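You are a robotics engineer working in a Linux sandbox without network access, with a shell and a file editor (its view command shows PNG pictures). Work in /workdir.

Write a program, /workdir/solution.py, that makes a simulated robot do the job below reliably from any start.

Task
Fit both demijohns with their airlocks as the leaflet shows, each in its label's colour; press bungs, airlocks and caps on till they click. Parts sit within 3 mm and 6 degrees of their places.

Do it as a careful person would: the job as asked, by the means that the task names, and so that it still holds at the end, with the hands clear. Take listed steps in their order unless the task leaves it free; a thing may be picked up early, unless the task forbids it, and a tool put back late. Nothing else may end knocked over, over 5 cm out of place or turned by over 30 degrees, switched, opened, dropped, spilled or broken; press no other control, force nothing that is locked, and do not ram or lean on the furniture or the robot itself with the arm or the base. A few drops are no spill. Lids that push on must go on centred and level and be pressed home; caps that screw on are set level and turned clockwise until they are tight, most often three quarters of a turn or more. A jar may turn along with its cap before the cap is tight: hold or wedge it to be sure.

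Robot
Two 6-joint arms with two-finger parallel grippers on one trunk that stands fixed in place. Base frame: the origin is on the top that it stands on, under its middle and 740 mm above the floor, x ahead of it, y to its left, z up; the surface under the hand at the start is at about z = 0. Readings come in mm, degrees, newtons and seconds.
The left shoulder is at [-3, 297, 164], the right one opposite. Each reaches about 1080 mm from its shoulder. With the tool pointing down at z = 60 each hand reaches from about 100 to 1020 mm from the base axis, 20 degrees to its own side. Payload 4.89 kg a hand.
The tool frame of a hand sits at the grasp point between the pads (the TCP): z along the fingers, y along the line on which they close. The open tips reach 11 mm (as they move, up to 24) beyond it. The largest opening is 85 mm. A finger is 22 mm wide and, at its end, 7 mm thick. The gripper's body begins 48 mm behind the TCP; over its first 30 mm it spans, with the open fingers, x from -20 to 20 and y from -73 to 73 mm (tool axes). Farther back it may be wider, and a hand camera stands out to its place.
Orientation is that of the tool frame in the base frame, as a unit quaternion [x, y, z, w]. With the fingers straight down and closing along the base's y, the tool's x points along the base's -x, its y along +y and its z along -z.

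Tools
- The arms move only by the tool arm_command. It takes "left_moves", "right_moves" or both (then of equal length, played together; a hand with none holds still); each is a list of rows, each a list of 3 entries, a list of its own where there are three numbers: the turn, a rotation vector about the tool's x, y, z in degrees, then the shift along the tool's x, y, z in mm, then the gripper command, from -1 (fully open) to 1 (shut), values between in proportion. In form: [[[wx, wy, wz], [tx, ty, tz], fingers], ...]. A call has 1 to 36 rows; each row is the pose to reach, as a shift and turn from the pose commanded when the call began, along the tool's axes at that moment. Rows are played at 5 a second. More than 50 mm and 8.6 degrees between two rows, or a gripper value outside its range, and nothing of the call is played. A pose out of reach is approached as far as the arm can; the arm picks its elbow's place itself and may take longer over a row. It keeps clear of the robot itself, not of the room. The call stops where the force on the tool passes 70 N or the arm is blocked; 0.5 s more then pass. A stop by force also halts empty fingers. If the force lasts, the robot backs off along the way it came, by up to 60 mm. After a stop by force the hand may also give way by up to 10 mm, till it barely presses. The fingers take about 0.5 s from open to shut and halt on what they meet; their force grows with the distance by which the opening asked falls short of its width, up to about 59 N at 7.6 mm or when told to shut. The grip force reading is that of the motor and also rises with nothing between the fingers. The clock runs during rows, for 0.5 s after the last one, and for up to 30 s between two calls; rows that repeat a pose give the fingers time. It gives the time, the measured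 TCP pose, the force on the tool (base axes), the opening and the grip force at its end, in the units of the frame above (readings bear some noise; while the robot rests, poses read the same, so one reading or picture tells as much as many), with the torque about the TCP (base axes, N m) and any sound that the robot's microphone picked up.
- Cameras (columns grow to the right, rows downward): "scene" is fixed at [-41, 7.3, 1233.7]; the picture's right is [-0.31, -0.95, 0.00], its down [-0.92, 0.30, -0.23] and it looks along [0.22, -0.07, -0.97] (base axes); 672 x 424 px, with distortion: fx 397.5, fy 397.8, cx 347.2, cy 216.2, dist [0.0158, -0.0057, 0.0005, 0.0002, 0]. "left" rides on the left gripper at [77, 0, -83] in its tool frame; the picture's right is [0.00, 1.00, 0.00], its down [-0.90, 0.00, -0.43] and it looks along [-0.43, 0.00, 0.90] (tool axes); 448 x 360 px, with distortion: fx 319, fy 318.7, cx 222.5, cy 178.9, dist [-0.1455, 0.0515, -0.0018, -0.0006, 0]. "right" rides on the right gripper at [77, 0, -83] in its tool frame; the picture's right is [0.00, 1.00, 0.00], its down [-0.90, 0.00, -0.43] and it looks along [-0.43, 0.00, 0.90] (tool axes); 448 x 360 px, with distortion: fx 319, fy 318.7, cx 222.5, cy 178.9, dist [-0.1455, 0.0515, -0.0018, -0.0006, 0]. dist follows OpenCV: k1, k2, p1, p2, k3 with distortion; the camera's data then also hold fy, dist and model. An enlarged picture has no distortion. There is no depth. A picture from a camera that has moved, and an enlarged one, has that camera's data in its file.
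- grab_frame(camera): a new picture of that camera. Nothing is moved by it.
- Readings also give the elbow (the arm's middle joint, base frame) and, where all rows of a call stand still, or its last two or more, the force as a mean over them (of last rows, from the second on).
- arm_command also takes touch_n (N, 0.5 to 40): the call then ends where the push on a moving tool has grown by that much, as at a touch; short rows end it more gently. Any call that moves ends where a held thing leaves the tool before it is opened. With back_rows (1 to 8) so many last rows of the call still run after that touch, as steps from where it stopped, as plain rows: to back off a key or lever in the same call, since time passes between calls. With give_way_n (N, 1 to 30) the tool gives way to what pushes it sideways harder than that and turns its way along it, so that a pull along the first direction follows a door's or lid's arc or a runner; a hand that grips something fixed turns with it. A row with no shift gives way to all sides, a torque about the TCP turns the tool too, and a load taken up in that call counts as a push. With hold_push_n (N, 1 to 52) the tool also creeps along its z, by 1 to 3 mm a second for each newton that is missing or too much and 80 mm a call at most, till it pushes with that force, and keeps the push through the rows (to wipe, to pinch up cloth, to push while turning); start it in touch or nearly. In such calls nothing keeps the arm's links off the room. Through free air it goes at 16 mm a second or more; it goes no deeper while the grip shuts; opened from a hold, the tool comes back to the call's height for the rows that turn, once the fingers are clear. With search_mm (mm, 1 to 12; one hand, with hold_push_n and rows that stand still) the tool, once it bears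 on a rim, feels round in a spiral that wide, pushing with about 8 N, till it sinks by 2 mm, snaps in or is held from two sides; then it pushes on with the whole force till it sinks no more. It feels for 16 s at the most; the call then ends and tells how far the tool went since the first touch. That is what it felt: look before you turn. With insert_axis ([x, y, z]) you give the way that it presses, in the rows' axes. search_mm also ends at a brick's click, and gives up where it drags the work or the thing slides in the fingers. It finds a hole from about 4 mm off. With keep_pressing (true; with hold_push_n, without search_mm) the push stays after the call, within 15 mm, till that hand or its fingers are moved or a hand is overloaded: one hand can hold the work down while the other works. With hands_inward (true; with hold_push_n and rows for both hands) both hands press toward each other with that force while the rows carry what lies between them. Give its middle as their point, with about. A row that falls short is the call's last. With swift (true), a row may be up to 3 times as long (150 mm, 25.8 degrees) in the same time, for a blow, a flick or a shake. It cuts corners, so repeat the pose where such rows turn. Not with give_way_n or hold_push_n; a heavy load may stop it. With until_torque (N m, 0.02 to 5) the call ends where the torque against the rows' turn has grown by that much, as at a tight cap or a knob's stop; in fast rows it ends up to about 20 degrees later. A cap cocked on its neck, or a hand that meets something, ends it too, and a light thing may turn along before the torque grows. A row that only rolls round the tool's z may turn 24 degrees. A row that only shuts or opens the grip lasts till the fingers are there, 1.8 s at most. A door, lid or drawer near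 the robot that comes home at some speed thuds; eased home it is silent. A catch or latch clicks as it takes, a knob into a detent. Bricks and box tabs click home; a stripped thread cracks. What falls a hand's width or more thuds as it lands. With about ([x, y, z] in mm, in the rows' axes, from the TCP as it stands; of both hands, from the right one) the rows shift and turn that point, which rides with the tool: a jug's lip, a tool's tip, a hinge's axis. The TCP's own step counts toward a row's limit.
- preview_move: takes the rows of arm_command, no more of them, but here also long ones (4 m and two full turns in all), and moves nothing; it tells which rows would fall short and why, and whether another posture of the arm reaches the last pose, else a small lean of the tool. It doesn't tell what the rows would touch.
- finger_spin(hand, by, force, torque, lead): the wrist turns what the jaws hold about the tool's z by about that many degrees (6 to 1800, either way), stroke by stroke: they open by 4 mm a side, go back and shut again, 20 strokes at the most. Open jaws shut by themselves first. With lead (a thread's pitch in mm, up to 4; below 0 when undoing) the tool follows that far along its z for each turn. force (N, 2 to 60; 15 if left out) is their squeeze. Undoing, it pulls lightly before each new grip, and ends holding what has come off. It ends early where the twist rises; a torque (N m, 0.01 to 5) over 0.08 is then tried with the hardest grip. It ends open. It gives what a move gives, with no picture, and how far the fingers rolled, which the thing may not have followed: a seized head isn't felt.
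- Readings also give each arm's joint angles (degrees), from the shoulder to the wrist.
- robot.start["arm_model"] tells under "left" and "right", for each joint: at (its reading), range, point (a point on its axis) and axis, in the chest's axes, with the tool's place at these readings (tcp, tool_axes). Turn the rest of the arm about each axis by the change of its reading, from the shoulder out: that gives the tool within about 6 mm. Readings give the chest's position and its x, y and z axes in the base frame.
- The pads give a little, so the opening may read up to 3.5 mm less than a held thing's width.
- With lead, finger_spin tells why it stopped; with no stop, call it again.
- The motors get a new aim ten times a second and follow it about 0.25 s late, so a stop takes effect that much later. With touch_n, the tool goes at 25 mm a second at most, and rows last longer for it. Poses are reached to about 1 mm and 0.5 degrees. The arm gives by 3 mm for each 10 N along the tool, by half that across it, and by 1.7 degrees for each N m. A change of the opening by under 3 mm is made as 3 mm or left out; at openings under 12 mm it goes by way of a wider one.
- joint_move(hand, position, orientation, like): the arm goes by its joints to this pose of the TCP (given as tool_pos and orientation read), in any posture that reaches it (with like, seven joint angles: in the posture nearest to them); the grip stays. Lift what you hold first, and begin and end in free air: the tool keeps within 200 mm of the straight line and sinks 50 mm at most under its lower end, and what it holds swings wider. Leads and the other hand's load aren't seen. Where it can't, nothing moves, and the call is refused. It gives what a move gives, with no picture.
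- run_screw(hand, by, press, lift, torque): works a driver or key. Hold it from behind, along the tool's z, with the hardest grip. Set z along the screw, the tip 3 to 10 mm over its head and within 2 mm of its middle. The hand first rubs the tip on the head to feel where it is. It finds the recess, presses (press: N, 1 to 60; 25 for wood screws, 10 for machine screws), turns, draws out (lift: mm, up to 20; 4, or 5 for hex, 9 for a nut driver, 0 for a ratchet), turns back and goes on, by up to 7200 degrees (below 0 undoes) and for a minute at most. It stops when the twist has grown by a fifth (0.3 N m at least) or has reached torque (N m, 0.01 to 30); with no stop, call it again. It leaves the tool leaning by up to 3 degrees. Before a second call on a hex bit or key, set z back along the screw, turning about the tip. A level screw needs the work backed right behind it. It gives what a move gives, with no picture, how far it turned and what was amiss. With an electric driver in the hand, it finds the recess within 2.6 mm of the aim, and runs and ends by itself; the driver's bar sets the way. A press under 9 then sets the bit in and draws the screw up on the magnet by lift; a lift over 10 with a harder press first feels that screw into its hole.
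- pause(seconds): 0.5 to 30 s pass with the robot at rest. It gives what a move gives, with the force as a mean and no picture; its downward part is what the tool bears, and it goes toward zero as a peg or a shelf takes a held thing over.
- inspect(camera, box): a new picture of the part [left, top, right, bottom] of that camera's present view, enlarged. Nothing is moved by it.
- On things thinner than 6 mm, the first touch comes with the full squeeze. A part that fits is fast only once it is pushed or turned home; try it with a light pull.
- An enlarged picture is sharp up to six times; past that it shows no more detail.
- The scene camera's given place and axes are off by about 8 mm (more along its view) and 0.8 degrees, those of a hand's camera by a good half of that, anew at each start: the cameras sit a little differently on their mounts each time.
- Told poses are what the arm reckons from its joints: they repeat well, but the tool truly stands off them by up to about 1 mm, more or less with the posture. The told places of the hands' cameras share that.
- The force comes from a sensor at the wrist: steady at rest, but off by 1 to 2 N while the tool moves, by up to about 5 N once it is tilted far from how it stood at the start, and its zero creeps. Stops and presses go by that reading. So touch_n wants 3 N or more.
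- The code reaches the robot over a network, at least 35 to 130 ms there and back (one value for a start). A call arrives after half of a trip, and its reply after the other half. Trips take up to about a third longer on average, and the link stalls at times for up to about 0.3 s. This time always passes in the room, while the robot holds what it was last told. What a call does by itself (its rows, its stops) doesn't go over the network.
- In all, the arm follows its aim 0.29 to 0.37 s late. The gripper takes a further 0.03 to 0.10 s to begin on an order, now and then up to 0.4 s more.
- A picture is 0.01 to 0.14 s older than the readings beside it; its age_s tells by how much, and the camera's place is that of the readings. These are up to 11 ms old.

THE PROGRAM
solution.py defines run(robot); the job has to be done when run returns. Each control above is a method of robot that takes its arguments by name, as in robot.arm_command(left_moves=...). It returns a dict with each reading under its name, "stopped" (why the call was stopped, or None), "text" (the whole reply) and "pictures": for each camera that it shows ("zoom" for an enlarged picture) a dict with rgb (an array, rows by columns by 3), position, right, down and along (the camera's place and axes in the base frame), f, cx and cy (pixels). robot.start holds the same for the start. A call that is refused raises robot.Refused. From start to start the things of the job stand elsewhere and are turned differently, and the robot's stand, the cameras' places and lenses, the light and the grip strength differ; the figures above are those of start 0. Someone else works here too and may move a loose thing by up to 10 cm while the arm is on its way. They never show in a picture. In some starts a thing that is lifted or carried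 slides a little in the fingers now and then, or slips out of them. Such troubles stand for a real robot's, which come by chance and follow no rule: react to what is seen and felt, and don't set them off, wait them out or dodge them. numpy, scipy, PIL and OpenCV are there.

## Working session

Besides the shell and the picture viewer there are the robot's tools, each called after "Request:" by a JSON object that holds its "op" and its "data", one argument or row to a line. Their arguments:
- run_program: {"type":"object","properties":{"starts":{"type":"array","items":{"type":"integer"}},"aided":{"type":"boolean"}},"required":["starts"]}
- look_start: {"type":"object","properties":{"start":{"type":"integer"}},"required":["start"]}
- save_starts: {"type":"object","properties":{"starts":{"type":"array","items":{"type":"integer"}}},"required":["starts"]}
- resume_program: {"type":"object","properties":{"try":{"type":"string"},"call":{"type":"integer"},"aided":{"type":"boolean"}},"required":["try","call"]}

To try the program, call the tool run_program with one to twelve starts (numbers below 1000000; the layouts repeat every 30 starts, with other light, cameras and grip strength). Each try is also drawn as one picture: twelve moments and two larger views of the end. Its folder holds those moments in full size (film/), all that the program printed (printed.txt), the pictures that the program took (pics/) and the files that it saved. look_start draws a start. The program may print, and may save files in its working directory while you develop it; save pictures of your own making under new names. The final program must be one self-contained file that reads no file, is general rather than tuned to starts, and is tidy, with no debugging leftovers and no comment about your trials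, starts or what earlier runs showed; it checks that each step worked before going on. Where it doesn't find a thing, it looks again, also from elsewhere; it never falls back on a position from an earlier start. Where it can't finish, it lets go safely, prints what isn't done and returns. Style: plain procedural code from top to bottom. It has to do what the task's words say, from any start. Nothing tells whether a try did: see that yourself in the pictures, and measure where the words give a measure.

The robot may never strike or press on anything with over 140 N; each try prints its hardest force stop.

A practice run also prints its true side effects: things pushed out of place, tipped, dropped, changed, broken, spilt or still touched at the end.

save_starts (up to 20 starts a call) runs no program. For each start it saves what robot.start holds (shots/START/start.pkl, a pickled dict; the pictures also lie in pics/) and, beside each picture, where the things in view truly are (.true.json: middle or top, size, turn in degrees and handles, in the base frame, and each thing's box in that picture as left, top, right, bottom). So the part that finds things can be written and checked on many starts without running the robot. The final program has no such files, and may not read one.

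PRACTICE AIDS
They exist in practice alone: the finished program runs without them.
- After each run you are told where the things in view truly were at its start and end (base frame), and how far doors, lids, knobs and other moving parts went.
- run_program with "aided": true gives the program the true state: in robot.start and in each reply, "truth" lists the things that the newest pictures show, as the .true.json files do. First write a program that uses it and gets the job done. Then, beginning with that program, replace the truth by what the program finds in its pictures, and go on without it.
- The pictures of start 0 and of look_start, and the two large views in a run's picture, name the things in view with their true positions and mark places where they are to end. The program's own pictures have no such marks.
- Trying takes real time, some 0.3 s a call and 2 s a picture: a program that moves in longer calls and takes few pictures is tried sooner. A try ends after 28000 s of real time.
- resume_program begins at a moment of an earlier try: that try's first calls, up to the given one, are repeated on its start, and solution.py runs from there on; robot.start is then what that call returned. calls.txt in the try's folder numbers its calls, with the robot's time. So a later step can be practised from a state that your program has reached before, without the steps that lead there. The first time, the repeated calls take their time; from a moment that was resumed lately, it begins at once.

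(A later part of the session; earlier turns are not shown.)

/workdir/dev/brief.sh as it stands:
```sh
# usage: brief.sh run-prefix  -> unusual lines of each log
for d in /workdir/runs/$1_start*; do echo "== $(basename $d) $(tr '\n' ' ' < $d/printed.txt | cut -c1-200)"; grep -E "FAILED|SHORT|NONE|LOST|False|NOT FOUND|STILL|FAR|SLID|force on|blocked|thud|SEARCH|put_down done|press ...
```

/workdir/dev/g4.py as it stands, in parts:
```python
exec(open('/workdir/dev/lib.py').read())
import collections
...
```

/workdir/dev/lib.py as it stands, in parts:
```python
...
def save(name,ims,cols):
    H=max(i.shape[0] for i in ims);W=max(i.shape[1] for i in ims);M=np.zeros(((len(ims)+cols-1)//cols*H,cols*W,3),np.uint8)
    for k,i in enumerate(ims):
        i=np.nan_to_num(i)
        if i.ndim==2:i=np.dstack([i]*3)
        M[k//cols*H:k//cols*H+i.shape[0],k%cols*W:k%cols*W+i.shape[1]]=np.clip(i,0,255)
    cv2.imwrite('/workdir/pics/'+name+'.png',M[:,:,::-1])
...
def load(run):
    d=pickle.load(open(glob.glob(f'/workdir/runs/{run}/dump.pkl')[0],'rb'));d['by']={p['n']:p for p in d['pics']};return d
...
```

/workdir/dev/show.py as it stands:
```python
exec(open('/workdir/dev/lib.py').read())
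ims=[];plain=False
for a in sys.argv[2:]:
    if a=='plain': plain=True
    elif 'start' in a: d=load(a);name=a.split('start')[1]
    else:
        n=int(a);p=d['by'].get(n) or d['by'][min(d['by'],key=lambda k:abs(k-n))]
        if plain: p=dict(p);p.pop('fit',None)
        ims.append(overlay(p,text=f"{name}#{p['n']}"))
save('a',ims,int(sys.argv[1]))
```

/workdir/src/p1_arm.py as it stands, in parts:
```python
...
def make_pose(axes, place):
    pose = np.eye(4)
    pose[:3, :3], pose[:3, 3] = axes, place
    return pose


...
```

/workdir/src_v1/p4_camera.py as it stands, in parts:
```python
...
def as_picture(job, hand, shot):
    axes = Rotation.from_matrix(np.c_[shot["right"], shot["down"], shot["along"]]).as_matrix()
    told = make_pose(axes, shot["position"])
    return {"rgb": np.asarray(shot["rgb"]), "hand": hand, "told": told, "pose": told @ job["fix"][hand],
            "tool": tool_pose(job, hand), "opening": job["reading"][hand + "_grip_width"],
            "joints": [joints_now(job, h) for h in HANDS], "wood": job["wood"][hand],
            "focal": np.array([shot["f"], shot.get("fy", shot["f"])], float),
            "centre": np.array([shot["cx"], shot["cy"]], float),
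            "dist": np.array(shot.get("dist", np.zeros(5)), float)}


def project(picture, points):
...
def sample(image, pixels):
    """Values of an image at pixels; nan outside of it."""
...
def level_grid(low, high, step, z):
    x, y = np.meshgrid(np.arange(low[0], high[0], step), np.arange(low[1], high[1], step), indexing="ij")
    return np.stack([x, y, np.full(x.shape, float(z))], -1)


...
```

View /workdir/pics/a.png

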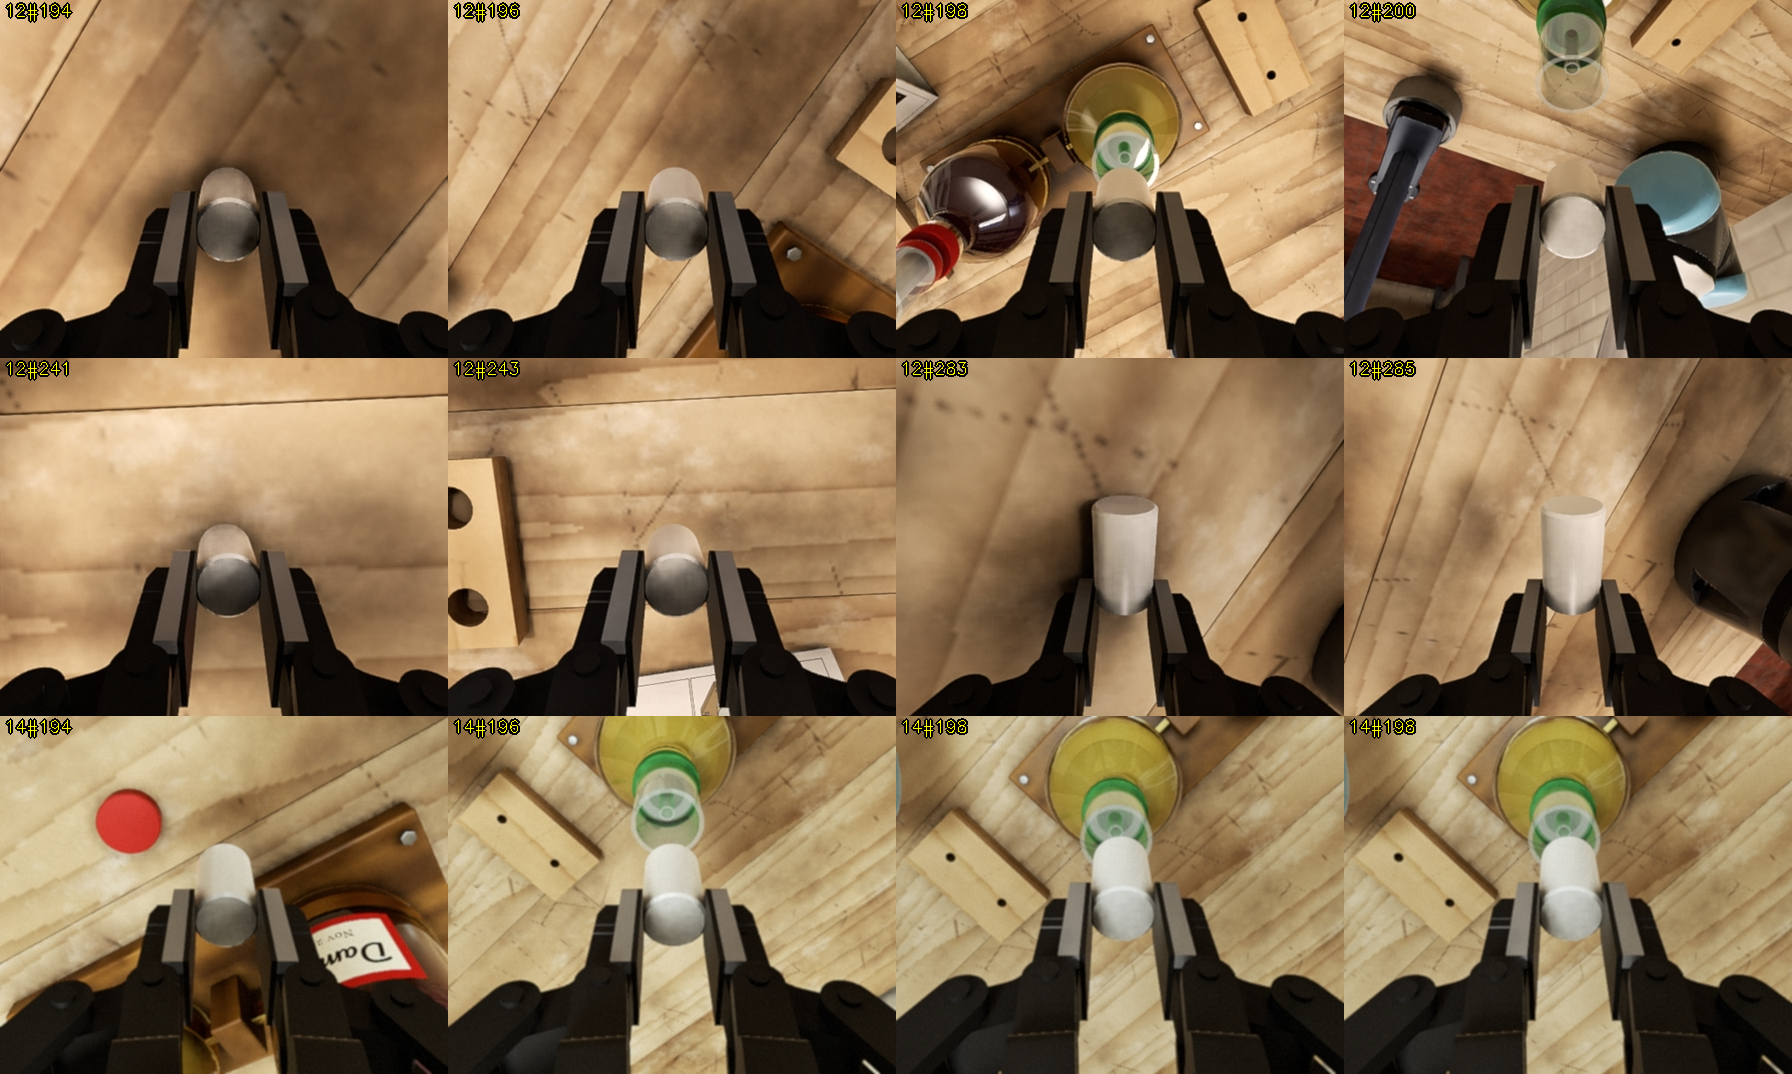

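```bash
cd /workdir && sed -n '/#290/,$p' runs/026_start12/log.txt | sed -E 's/ +/ /g; s/ cpu [0-9.]+//' | cut -c1-170 | sed -n '8,50p'; echo; sed -n '/fit > green airlock/,$p' runs/026_start15/log.txt | sed -E 's/ +/ /g; s/ cpu [0-9.]+//' | cut -c1-170 | grep -v "travel FAILED" | head -48
```

```text
[ 634.4] set_on_seat STILL HELD #303
[ 634.4] put_down > 
[ 634.4] has_slid ok gain 0.08 [18.8 -0. 21.7] pitch -59.0 w 20.3 tilt 0 err [ 3. -2.8 2.7] Ttilt 148 #304
[ 637.9] lower above 287.5 w 20.3 F [-0.9, -1.2, 0.1] #305
[ 642.3] put_down done #307
[ 648.0] circles_centre [319.9 -56.1 268. ] d [-1.3 -1.8 0. ] plain 0.27 r15 #309
[ 648.0] circles_centre [324. -60.8 259. ] d [ 4.1 -4.7 0. ] plain 0.13 r9.3 #309
[ 648.0] cup_offset [ 4.1 -4.7 -0. ] err [ 2.3 0. -32. ] Ttilt 129 #309
[ 653.2] lower above 32.8 w 0.0 F [0.7, 0.4, 1.7] #311
[ 657.7] circles_centre [319.7 -56.2 268. ] d [-1.5 -1.9 0. ] plain 0.25 r15 #314
[ 657.7] circles_centre [324.1 -60.8 259. ] d [ 4.4 -4.6 0. ] plain 0.13 r9.3 #314
[ 657.7] cup_offset [ 4.4 -4.6 -0. ] err [ 2.6 0.1 -32. ] Ttilt 129 #314
[ 662.8] lower above 32.5 w 0.0 F [0.6, -0.1, 2.3] #316
[ 667.1] circles_centre [320.1 -56.4 268. ] d [-1.1 -2.1 0. ] plain 0.26 r15 #319
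[ 667.1] circles_centre [324.5 -60.8 259. ] d [ 4.4 -4.4 0. ] plain 0.13 r9.3 #319
[ 667.1] cup_offset [ 4.4 -4.4 -0. ] err [ 2.6 0.3 -32. ] Ttilt 128 #319
[ 672.1] lower above 31.4 w 0.0 F [0.3, 0.3, -0.3] #321
[ 676.4] circles_centre [319.9 -56.1 268. ] d [-1.3 -1.8 0. ] plain 0.26 r15 #324
[ 676.4] circles_centre [323.6 -61.3 259. ] d [ 3.7 -5.2 0. ] plain 0.14 r9.3 #324
[ 676.4] cup_offset [ 3.7 -5.2 -0. ] err [ 2.9 -0.5 -32. ] Ttilt 128 #324
[ 683.3] lower above 31.4 w 0.0 F [-0.1, 0.0, 1.1] #326
[ 688.2] circles_centre [320.9 -56.1 268. ] d [-0.3 -1.8 0. ] plain 0.25 r15 #329
[ 688.2] circles_centre [319.5 -50.8 259. ] d [-1.4 5.3 0. ] plain 0.13 r9.3 #329
[ 688.2] cup_offset [-1.4 5.3 -0. ] err [ -2.2 11. -32. ] Ttilt 128 #329
[ 693.2] lower above 29.9 w 0.0 F [0.6, 0.0, 0.1] #331
[ 698.2] circles_centre [320.6 -56.4 268. ] d [-0.6 -2.1 0. ] plain 0.24 r15 #334
[ 698.2] circles_centre [323.6 -62.2 259. ] d [ 3. -5.8 0. ] plain 0.15 r9.3 #334
[ 698.2] cup_offset [ 3. -5.8 -0. ] err [ 2.2 -0.1 -32. ] Ttilt 128 #334
[ 704.2] lower above 31.8 w 0.0 F [0.4, -0.1, 0.5] #336
[ 708.8] circles_centre [321. -56.3 268. ] d [-0.2 -2. 0. ] plain 0.30 r15 #339
[ 708.8] circles_centre [317.9 -52.5 259. ] d [-3.1 3.8 0. ] plain 0.14 r9.3 #339
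[ 708.8] cup_offset [-3.1 3.8 -0. ] err [ -2.9 9.5 -32. ] Ttilt 128 #339
[ 708.8] centre_cup 4.904079934095715 #339
[ 708.8] fit === green cup True #339
[ 708.8] fit > red cap
[ 708.8] choose_plan left w42 cost 1.3 direct True grip [ 0. 0. 18.5] pitch 0.0 open 62 lean 0 park -35.0 #339
[ 713.0] still_there True [ 566.6 -294.4 6. ] tilt 0 hd 0 m 0.93/1497 err [ 1.6 -1.4 0. ] Ttilt 0 #341
[ 718.7] still_there True [ 566.4 -294.3 6. ] tilt 0 hd 0 m 0.95/1514 err [ 1.4 -1.3 0. ] Ttilt 0 #343
[ 720.4] has_slid ok gain 0.02 [ 0. 0. 18.7] pitch 0.1 w 41.6 tilt 0 err [ 0.7 -1. 0. ] Ttilt 0 #345
[ 723.4] has_slid ok gain 0.03 [ 0. 0. 18.7] pitch 0.1 w 41.6 tilt 0 err [ 0.7 -0.5 0.2] Ttilt 0 #347
[ 727.8] has_slid ok gain 0.01 [ 0. 0. 18.7] pitch 0.1 w 41.6 tilt 0 err [ 0.4 -0.6 -0.1] Ttilt 0 #349
[ 734.9] lower above 6.5 w 41.6 F [0.2, -0.2, -1.0] #352
[ 741.3] SEARCH [-1.6 -1.8 -5.1] it sank and bears again, or is held from

[ 390.6] fit > green airlock
[ 390.6] choose_plan right w36 cost 8.7 direct True grip [22.5 0. 21.5] pitch -75.0 open 56 lean 15 park -35.0 #163
[ 402.3] still_there True [ 302.1 -215.4 22.8] tilt 60 hd 86 m 0.93/1076 err [ 0.1 0.6 -0.2] Ttilt 59 #166
[ 408.0] still_there True [ 301.5 -214.6 22.8] tilt 60 hd 86 m 0.77/1115 err [-0.5 1.4 -0.2] Ttilt 59 #168
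[ 410.3] has_slid ok gain 0.11 [22. 0. 21.8] pitch -75.3 w 35.6 tilt 60 err [-0.3 1.3 -0.2] Ttilt 59 #170
[ 413.1] !! call 171 stopped in row 10 (right hand): the held thing left the tool; the commanded pose is now the measured one ['heard: thud']
[ 413.1] follow SHORT [-0.1 0.4 -0.3] [0.5, -1.2, -0.9] #171
[ 414.2] pick_up NONE #172
[ 425.2] look_at NONE [ -14.8 -224.5 28. ] #178
[ 425.2] recognise NONE at [ -14.8 -224.5 28. ] white (1 pics) #178
[ 442.0] recognise NONE at [452.5 -68.7 28. ] white (2 pics) #182
[ 494.7] note_loose_things spots 38 #204
[ 503.5] recognise green airlock [ 748.9 -146.7 18.2] tilt 90 hd 93 m [97. 90.] err [ 1.9 -0.7 0.2] Ttilt 90 #208
[ 503.5] choose_plan right w36 cost 52.3 direct True grip [24. 0. 27.5] pitch -75.0 open 56 lean 33 park -35.0 #208
[ 515.0] still_there True [ 748. -145.5 18.2] tilt 90 hd 93 m 0.98/1261 err [1. 0.5 0.2] Ttilt 90 #210
[ 518.3] follow SHORT [-7.9 3.9 57.3] [-2.4, 1.5, 0.1] #211
[ 518.3] still_there True [ 747.5 -145.4 18.2] tilt 90 hd 94 m 0.97/1256 err [0.5 0.6 0.2] Ttilt 90 #212
[ 520.2] pick_up NONE #213
[ 535.4] recognise green airlock [ 747.8 -145.4 19.6] tilt 89 hd 93 m [89. 90.] err [0.8 0.6 1.6] Ttilt 90 #221
[ 535.4] choose_plan NONE #221
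[ 555.8] recognise green airlock [ 747.9 -145.5 19.8] tilt 89 hd 93 m [91. 88.] err [0.9 0.5 1.8] Ttilt 90 #229
[ 555.8] choose_plan NONE #229
[ 575.6] recognise green airlock [ 748.2 -145.6 18.2] tilt 90 hd 93 m [94. 84.] err [1.2 0.4 0.2] Ttilt 90 #237
[ 575.6] choose_plan left w36 cost 47.2 direct True grip [27. 0. 18.5] pitch -90.0 open 56 lean 30 park -35.0 #237
[ 589.9] circles_centre [ 270.6 -103.5 212. ] d [0.6 0.9 0. ] plain 0.48 r19 #240
[ 593.6] still_there True [ 747.5 -145.2 18.2] tilt 90 hd 93 m 0.86/1390 err [0.5 0.8 0.2] Ttilt 90 #242
[ 596.8] follow SHORT [-8.2 0.3 60.3] [-1.2, -0.6, -2.1] #243
[ 596.8] still_there True [ 747.4 -144.9 18.2] tilt 90 hd 93 m 0.84/1369 err [0.4 1.1 0.2] Ttilt 90 #244
[ 598.6] pick_up NONE #245
[ 613.0] recognise green airlock [ 748. -145. 20.4] tilt 87 hd 93 m [86. 87.] err [1. 1. 2.4] Ttilt 90 #253
[ 613.0] choose_plan NONE #253
[ 632.1] recognise green airlock [ 749.9 -147.3 17.9] tilt 90 hd 93 m [98. 90.] err [ 2.9 -1.3 -0.1] Ttilt 90 #261
[ 632.1] choose_plan NONE #261
[ 651.2] !! FAR 268 ["n: row 11 (row 11: the arm would meet the robot's body; short by 4.0 mm and 6.0 degrees)"]
[ 652.3] !! FAR 269 ["n: row 2 (row 2: the arm would meet the robot's body; short by 4.0 mm and 6.0 degrees)"]
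[ 653.5] !! FAR 270 ["n: row 2 (row 2: the arm would meet the robot's body; short by 4.0 mm and 6.0 degrees)"]
[ 656.8] recognise green airlock [ 749.4 -147.2 18.2] tilt 90 hd 92 m [97. 81.] err [ 2.4 -1.2 0.2] Ttilt 90 #272
[ 656.8] choose_plan right w36 cost 68.8 direct True grip [-27. 0. 18.5] pitch 90.0 open 56 lean 30 park -35.0 #272
[ 675.2] still_there True [ 748.4 -147. 18.2] tilt 90 hd 93 m 0.92/1074 err [ 1.4 -1. 0.2] Ttilt 90 #275
[ 678.4] follow SHORT [-8.7 -0.3 59.9] [-1.8, 1.1, -0.2] #276
[ 678.4] still_there True [ 747.8 -146.6 18.2] tilt 90 hd 93 m 0.92/1027 err [ 0.8 -0.6 0.2] Ttilt 90 #277
[ 680.3] pick_up NONE #278
[ 694.1] recognise green airlock [ 748.4 -145.9 19.7] tilt 89 hd 94 m [89. 89.] err [1.4 0.1 1.7] Ttilt 90 #286
[ 694.1] choose_plan NONE #286
[ 713.3] recognise green airlock [ 748.6 -146.1 18.2] tilt 90 hd 93 m [88. 87.] err [ 1.6 -0.1 0.2] Ttilt 90 #294
[ 713.3] choose_plan left w36 cost 61.3 direct True grip [-27. 0. 18.5] pitch 90.0 open 56 lean 30 park -35.0 #294
[ 729.9] still_there True [ 749.3 -147.3 18.2] tilt 90 hd 93 m 0.92/1086 err [ 2.3 -1.3 0.2] Ttilt 90 #297
[ 733.1] follow SHORT [-9.3 -0.5 62.6] [-1.9, -1.4, -2.3] #298
```

```bash
cd /workdir && ls runs/026_start15 runs/026_start15/film | head -40; python dev/show.py 4 026_start15 206 208 210 212 242 244 275 277; grep -n "^211\|^243\|^276" runs/026_start15/calls.txt | cut -c1-400
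```

```text
runs/026_start15:
calls.txt
dump.pkl
film
film.png
log.txt
pics
printed.txt
solution.py

runs/026_start15/film:
00_0s.png
01_33s.png
02_90s.png
03_117s.png
04_158s.png
05_225s.png
06_281s.png
07_398s.png
08_500s.png
09_622s.png
10_862s.png
11_910s.png
211:211 518.3 s arm_command
243:243 596.8 s arm_command
276:276 678.4 s arm_command
```

View /workdir/pics/a.png

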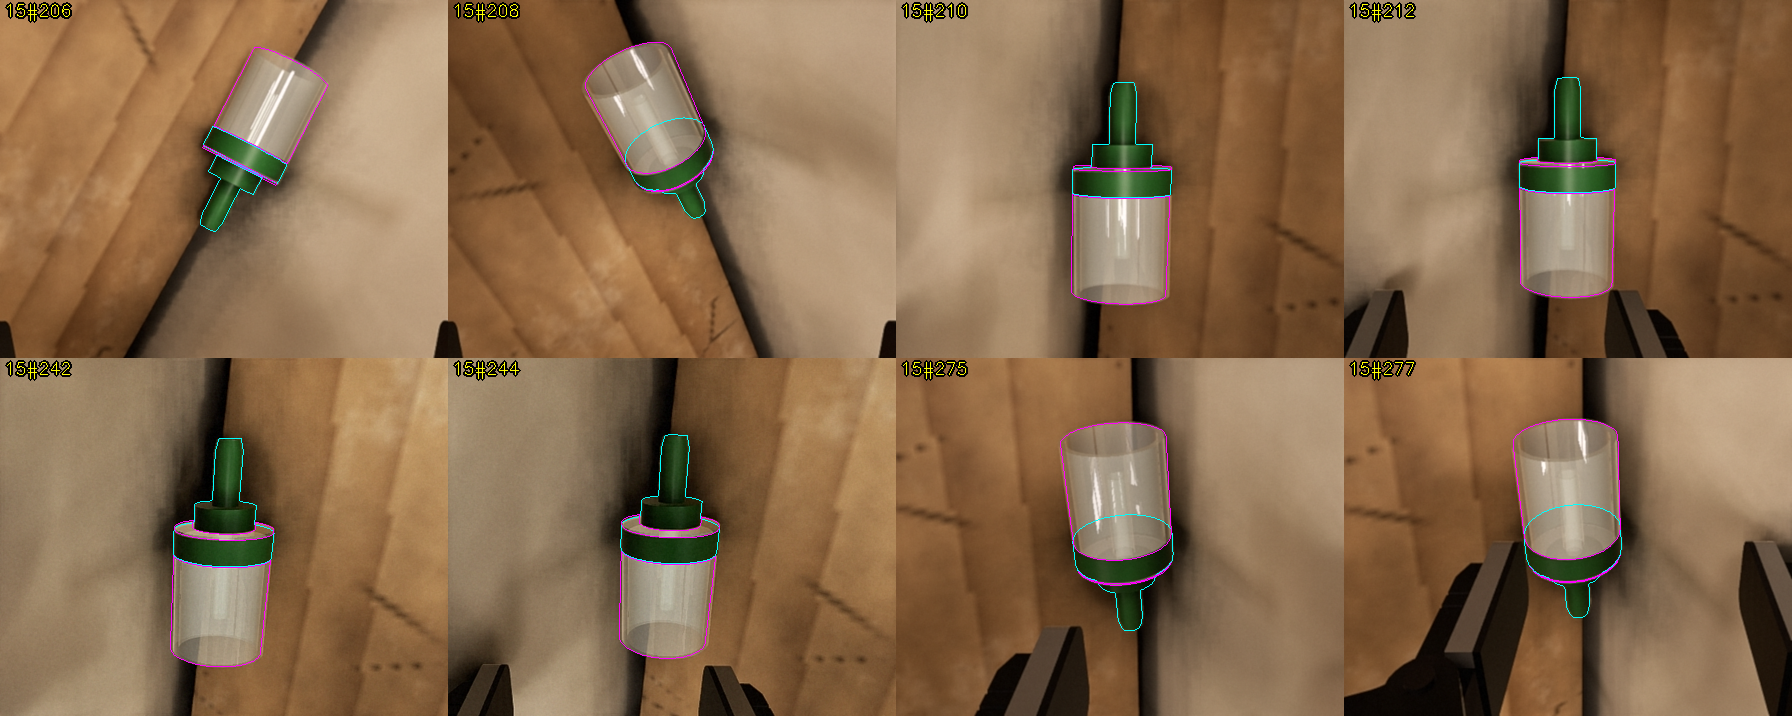

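```bash
cd /workdir && cat > dev/w1.py <<'E'
exec(open('/workdir/dev/lib.py').read())
ims=[]
for s in (0,3,7,12,15,20,23,27):
    st=pickle.load(open(f'/workdir/shots/{s}/start.pkl','rb'));sh=st['pictures']['scene']
    axes = Rotation.from_matrix(np.c_[sh["right"], sh["down"], sh["along"]]).as_matrix()
    p={"rgb":np.asarray(sh['rgb']),"pose":make_pose(axes,sh['position']),"focal":np.array([sh["f"], sh.get("fy", sh["f"])]),"centre":np.array([sh['cx'],sh['cy']]),"dist":np.array(sh['dist'])}
    g=level_grid([-200,-900],[900,900],4,0)
    im=np.nan_to_num(sample(p['rgb'],project(p,g)))[::-1,::-1].copy()
    for x in (-70,750,780): im[int((896-x)/4),::4]=(0,255,255)
    for y in (-670,690,-790): im[::4,int((896-y)/4)]=(0,255,255)
    cv2.putText(im,str(s),(4,16),0,0.55,(255,255,0),1);ims.append(im)
save('a',ims,4)
E
python dev/w1.py
```

```text
(no output)
```

View /workdir/pics/a.png

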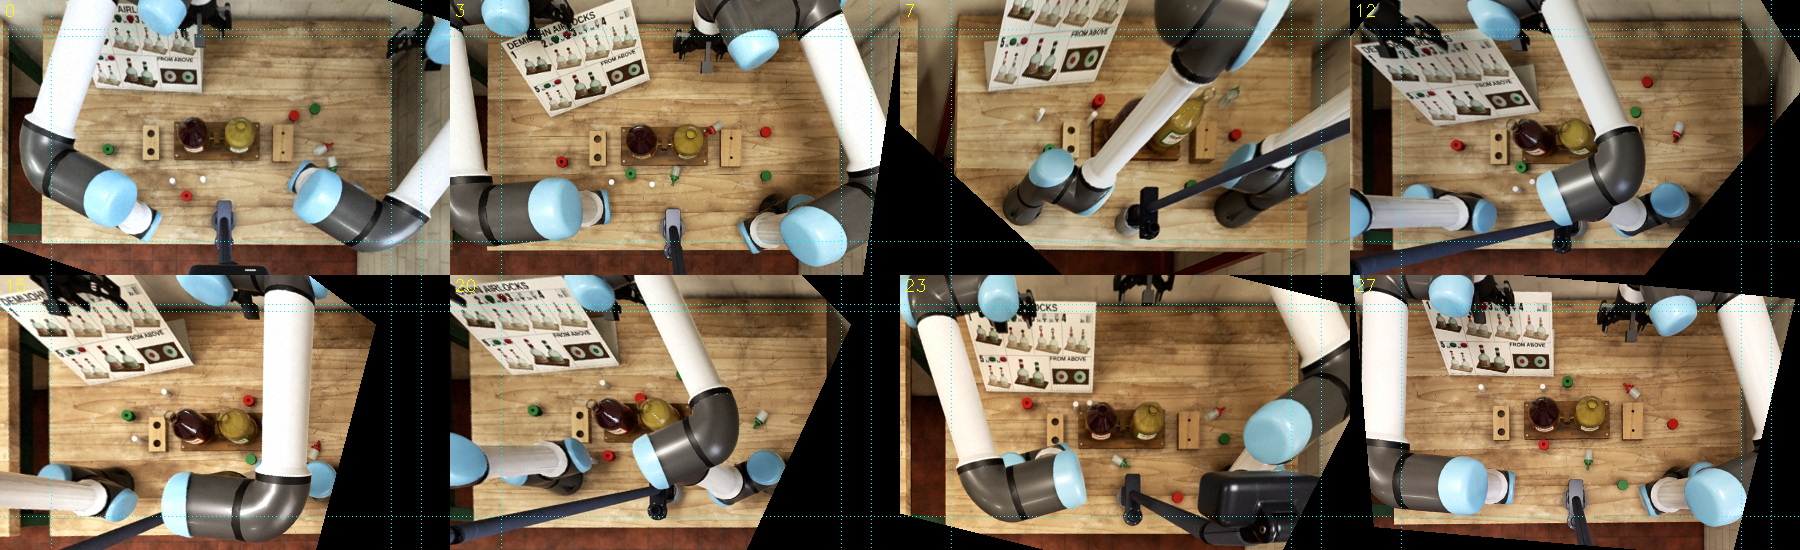

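```bash
cd /workdir && ls runs | tr '\n' ' '; echo; grep -l "" runs/*/log.txt | wc -l; grep -E "thud" runs/*/log.txt runs/*/printed.txt | sed -E 's/ +/ /g; s/runs\///; s/; the commanded.*\[/ [/' | cut -c1-150 | head -40
```

```text
002_start1 004_start3 005_start3 006_start3 007_start3 008_start3 009_start3 010_start3 011_start1 011_start15 011_start2 012_start30 012_start33 012_start34 012_start35 012_start36 012_start37 012_start38 012_start39 012_start40 012_start41 012_start42 012_start52 013_start52 014_start52 015_start52 016_start52 017_start52 018_start52 019_start52 020_start52 021_start3 022_start0 022_start1 022_start10 022_start11 022_start2 022_start3 022_start4 022_start5 022_start6 022_start7 022_start8 022_start9 023_start10 024_start10 025_start10 025_start4 025_start8 026_start10 026_start12 026_start13 026_start14 026_start15 026_start16 026_start17 026_start18 026_start19 026_start20 026_start4 026_start8 
15
026_start12/log.txt:[ 853.7] !! call 396 ['heard: thud, thud']
026_start15/log.txt:[ 413.1] !! call 171 stopped in row 10 (right hand): the held thing left the tool ['heard: thud']
026_start4/log.txt:[ 227.5] !! call 98 stopped in row 7 (left hand): the held thing left the tool ['heard: thud']
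022_start7/printed.txt:[ 341.9] !! call 143 stopped in row 13 (right hand): the held thing left the tool ['heard: thud']
022_start8/printed.txt:[ 168.4] !! call 72 stopped in row 15 (left hand): the held thing left the tool ['heard: thud']
022_start8/printed.txt:[1014.8] !! call 457 stopped in row 10 (right hand): the held thing left the tool ['heard: thud']
022_start8/printed.txt:[3514.7] !! call 1434 stopped in row 4 (left hand): the held thing left the tool ['heard: thud']
```

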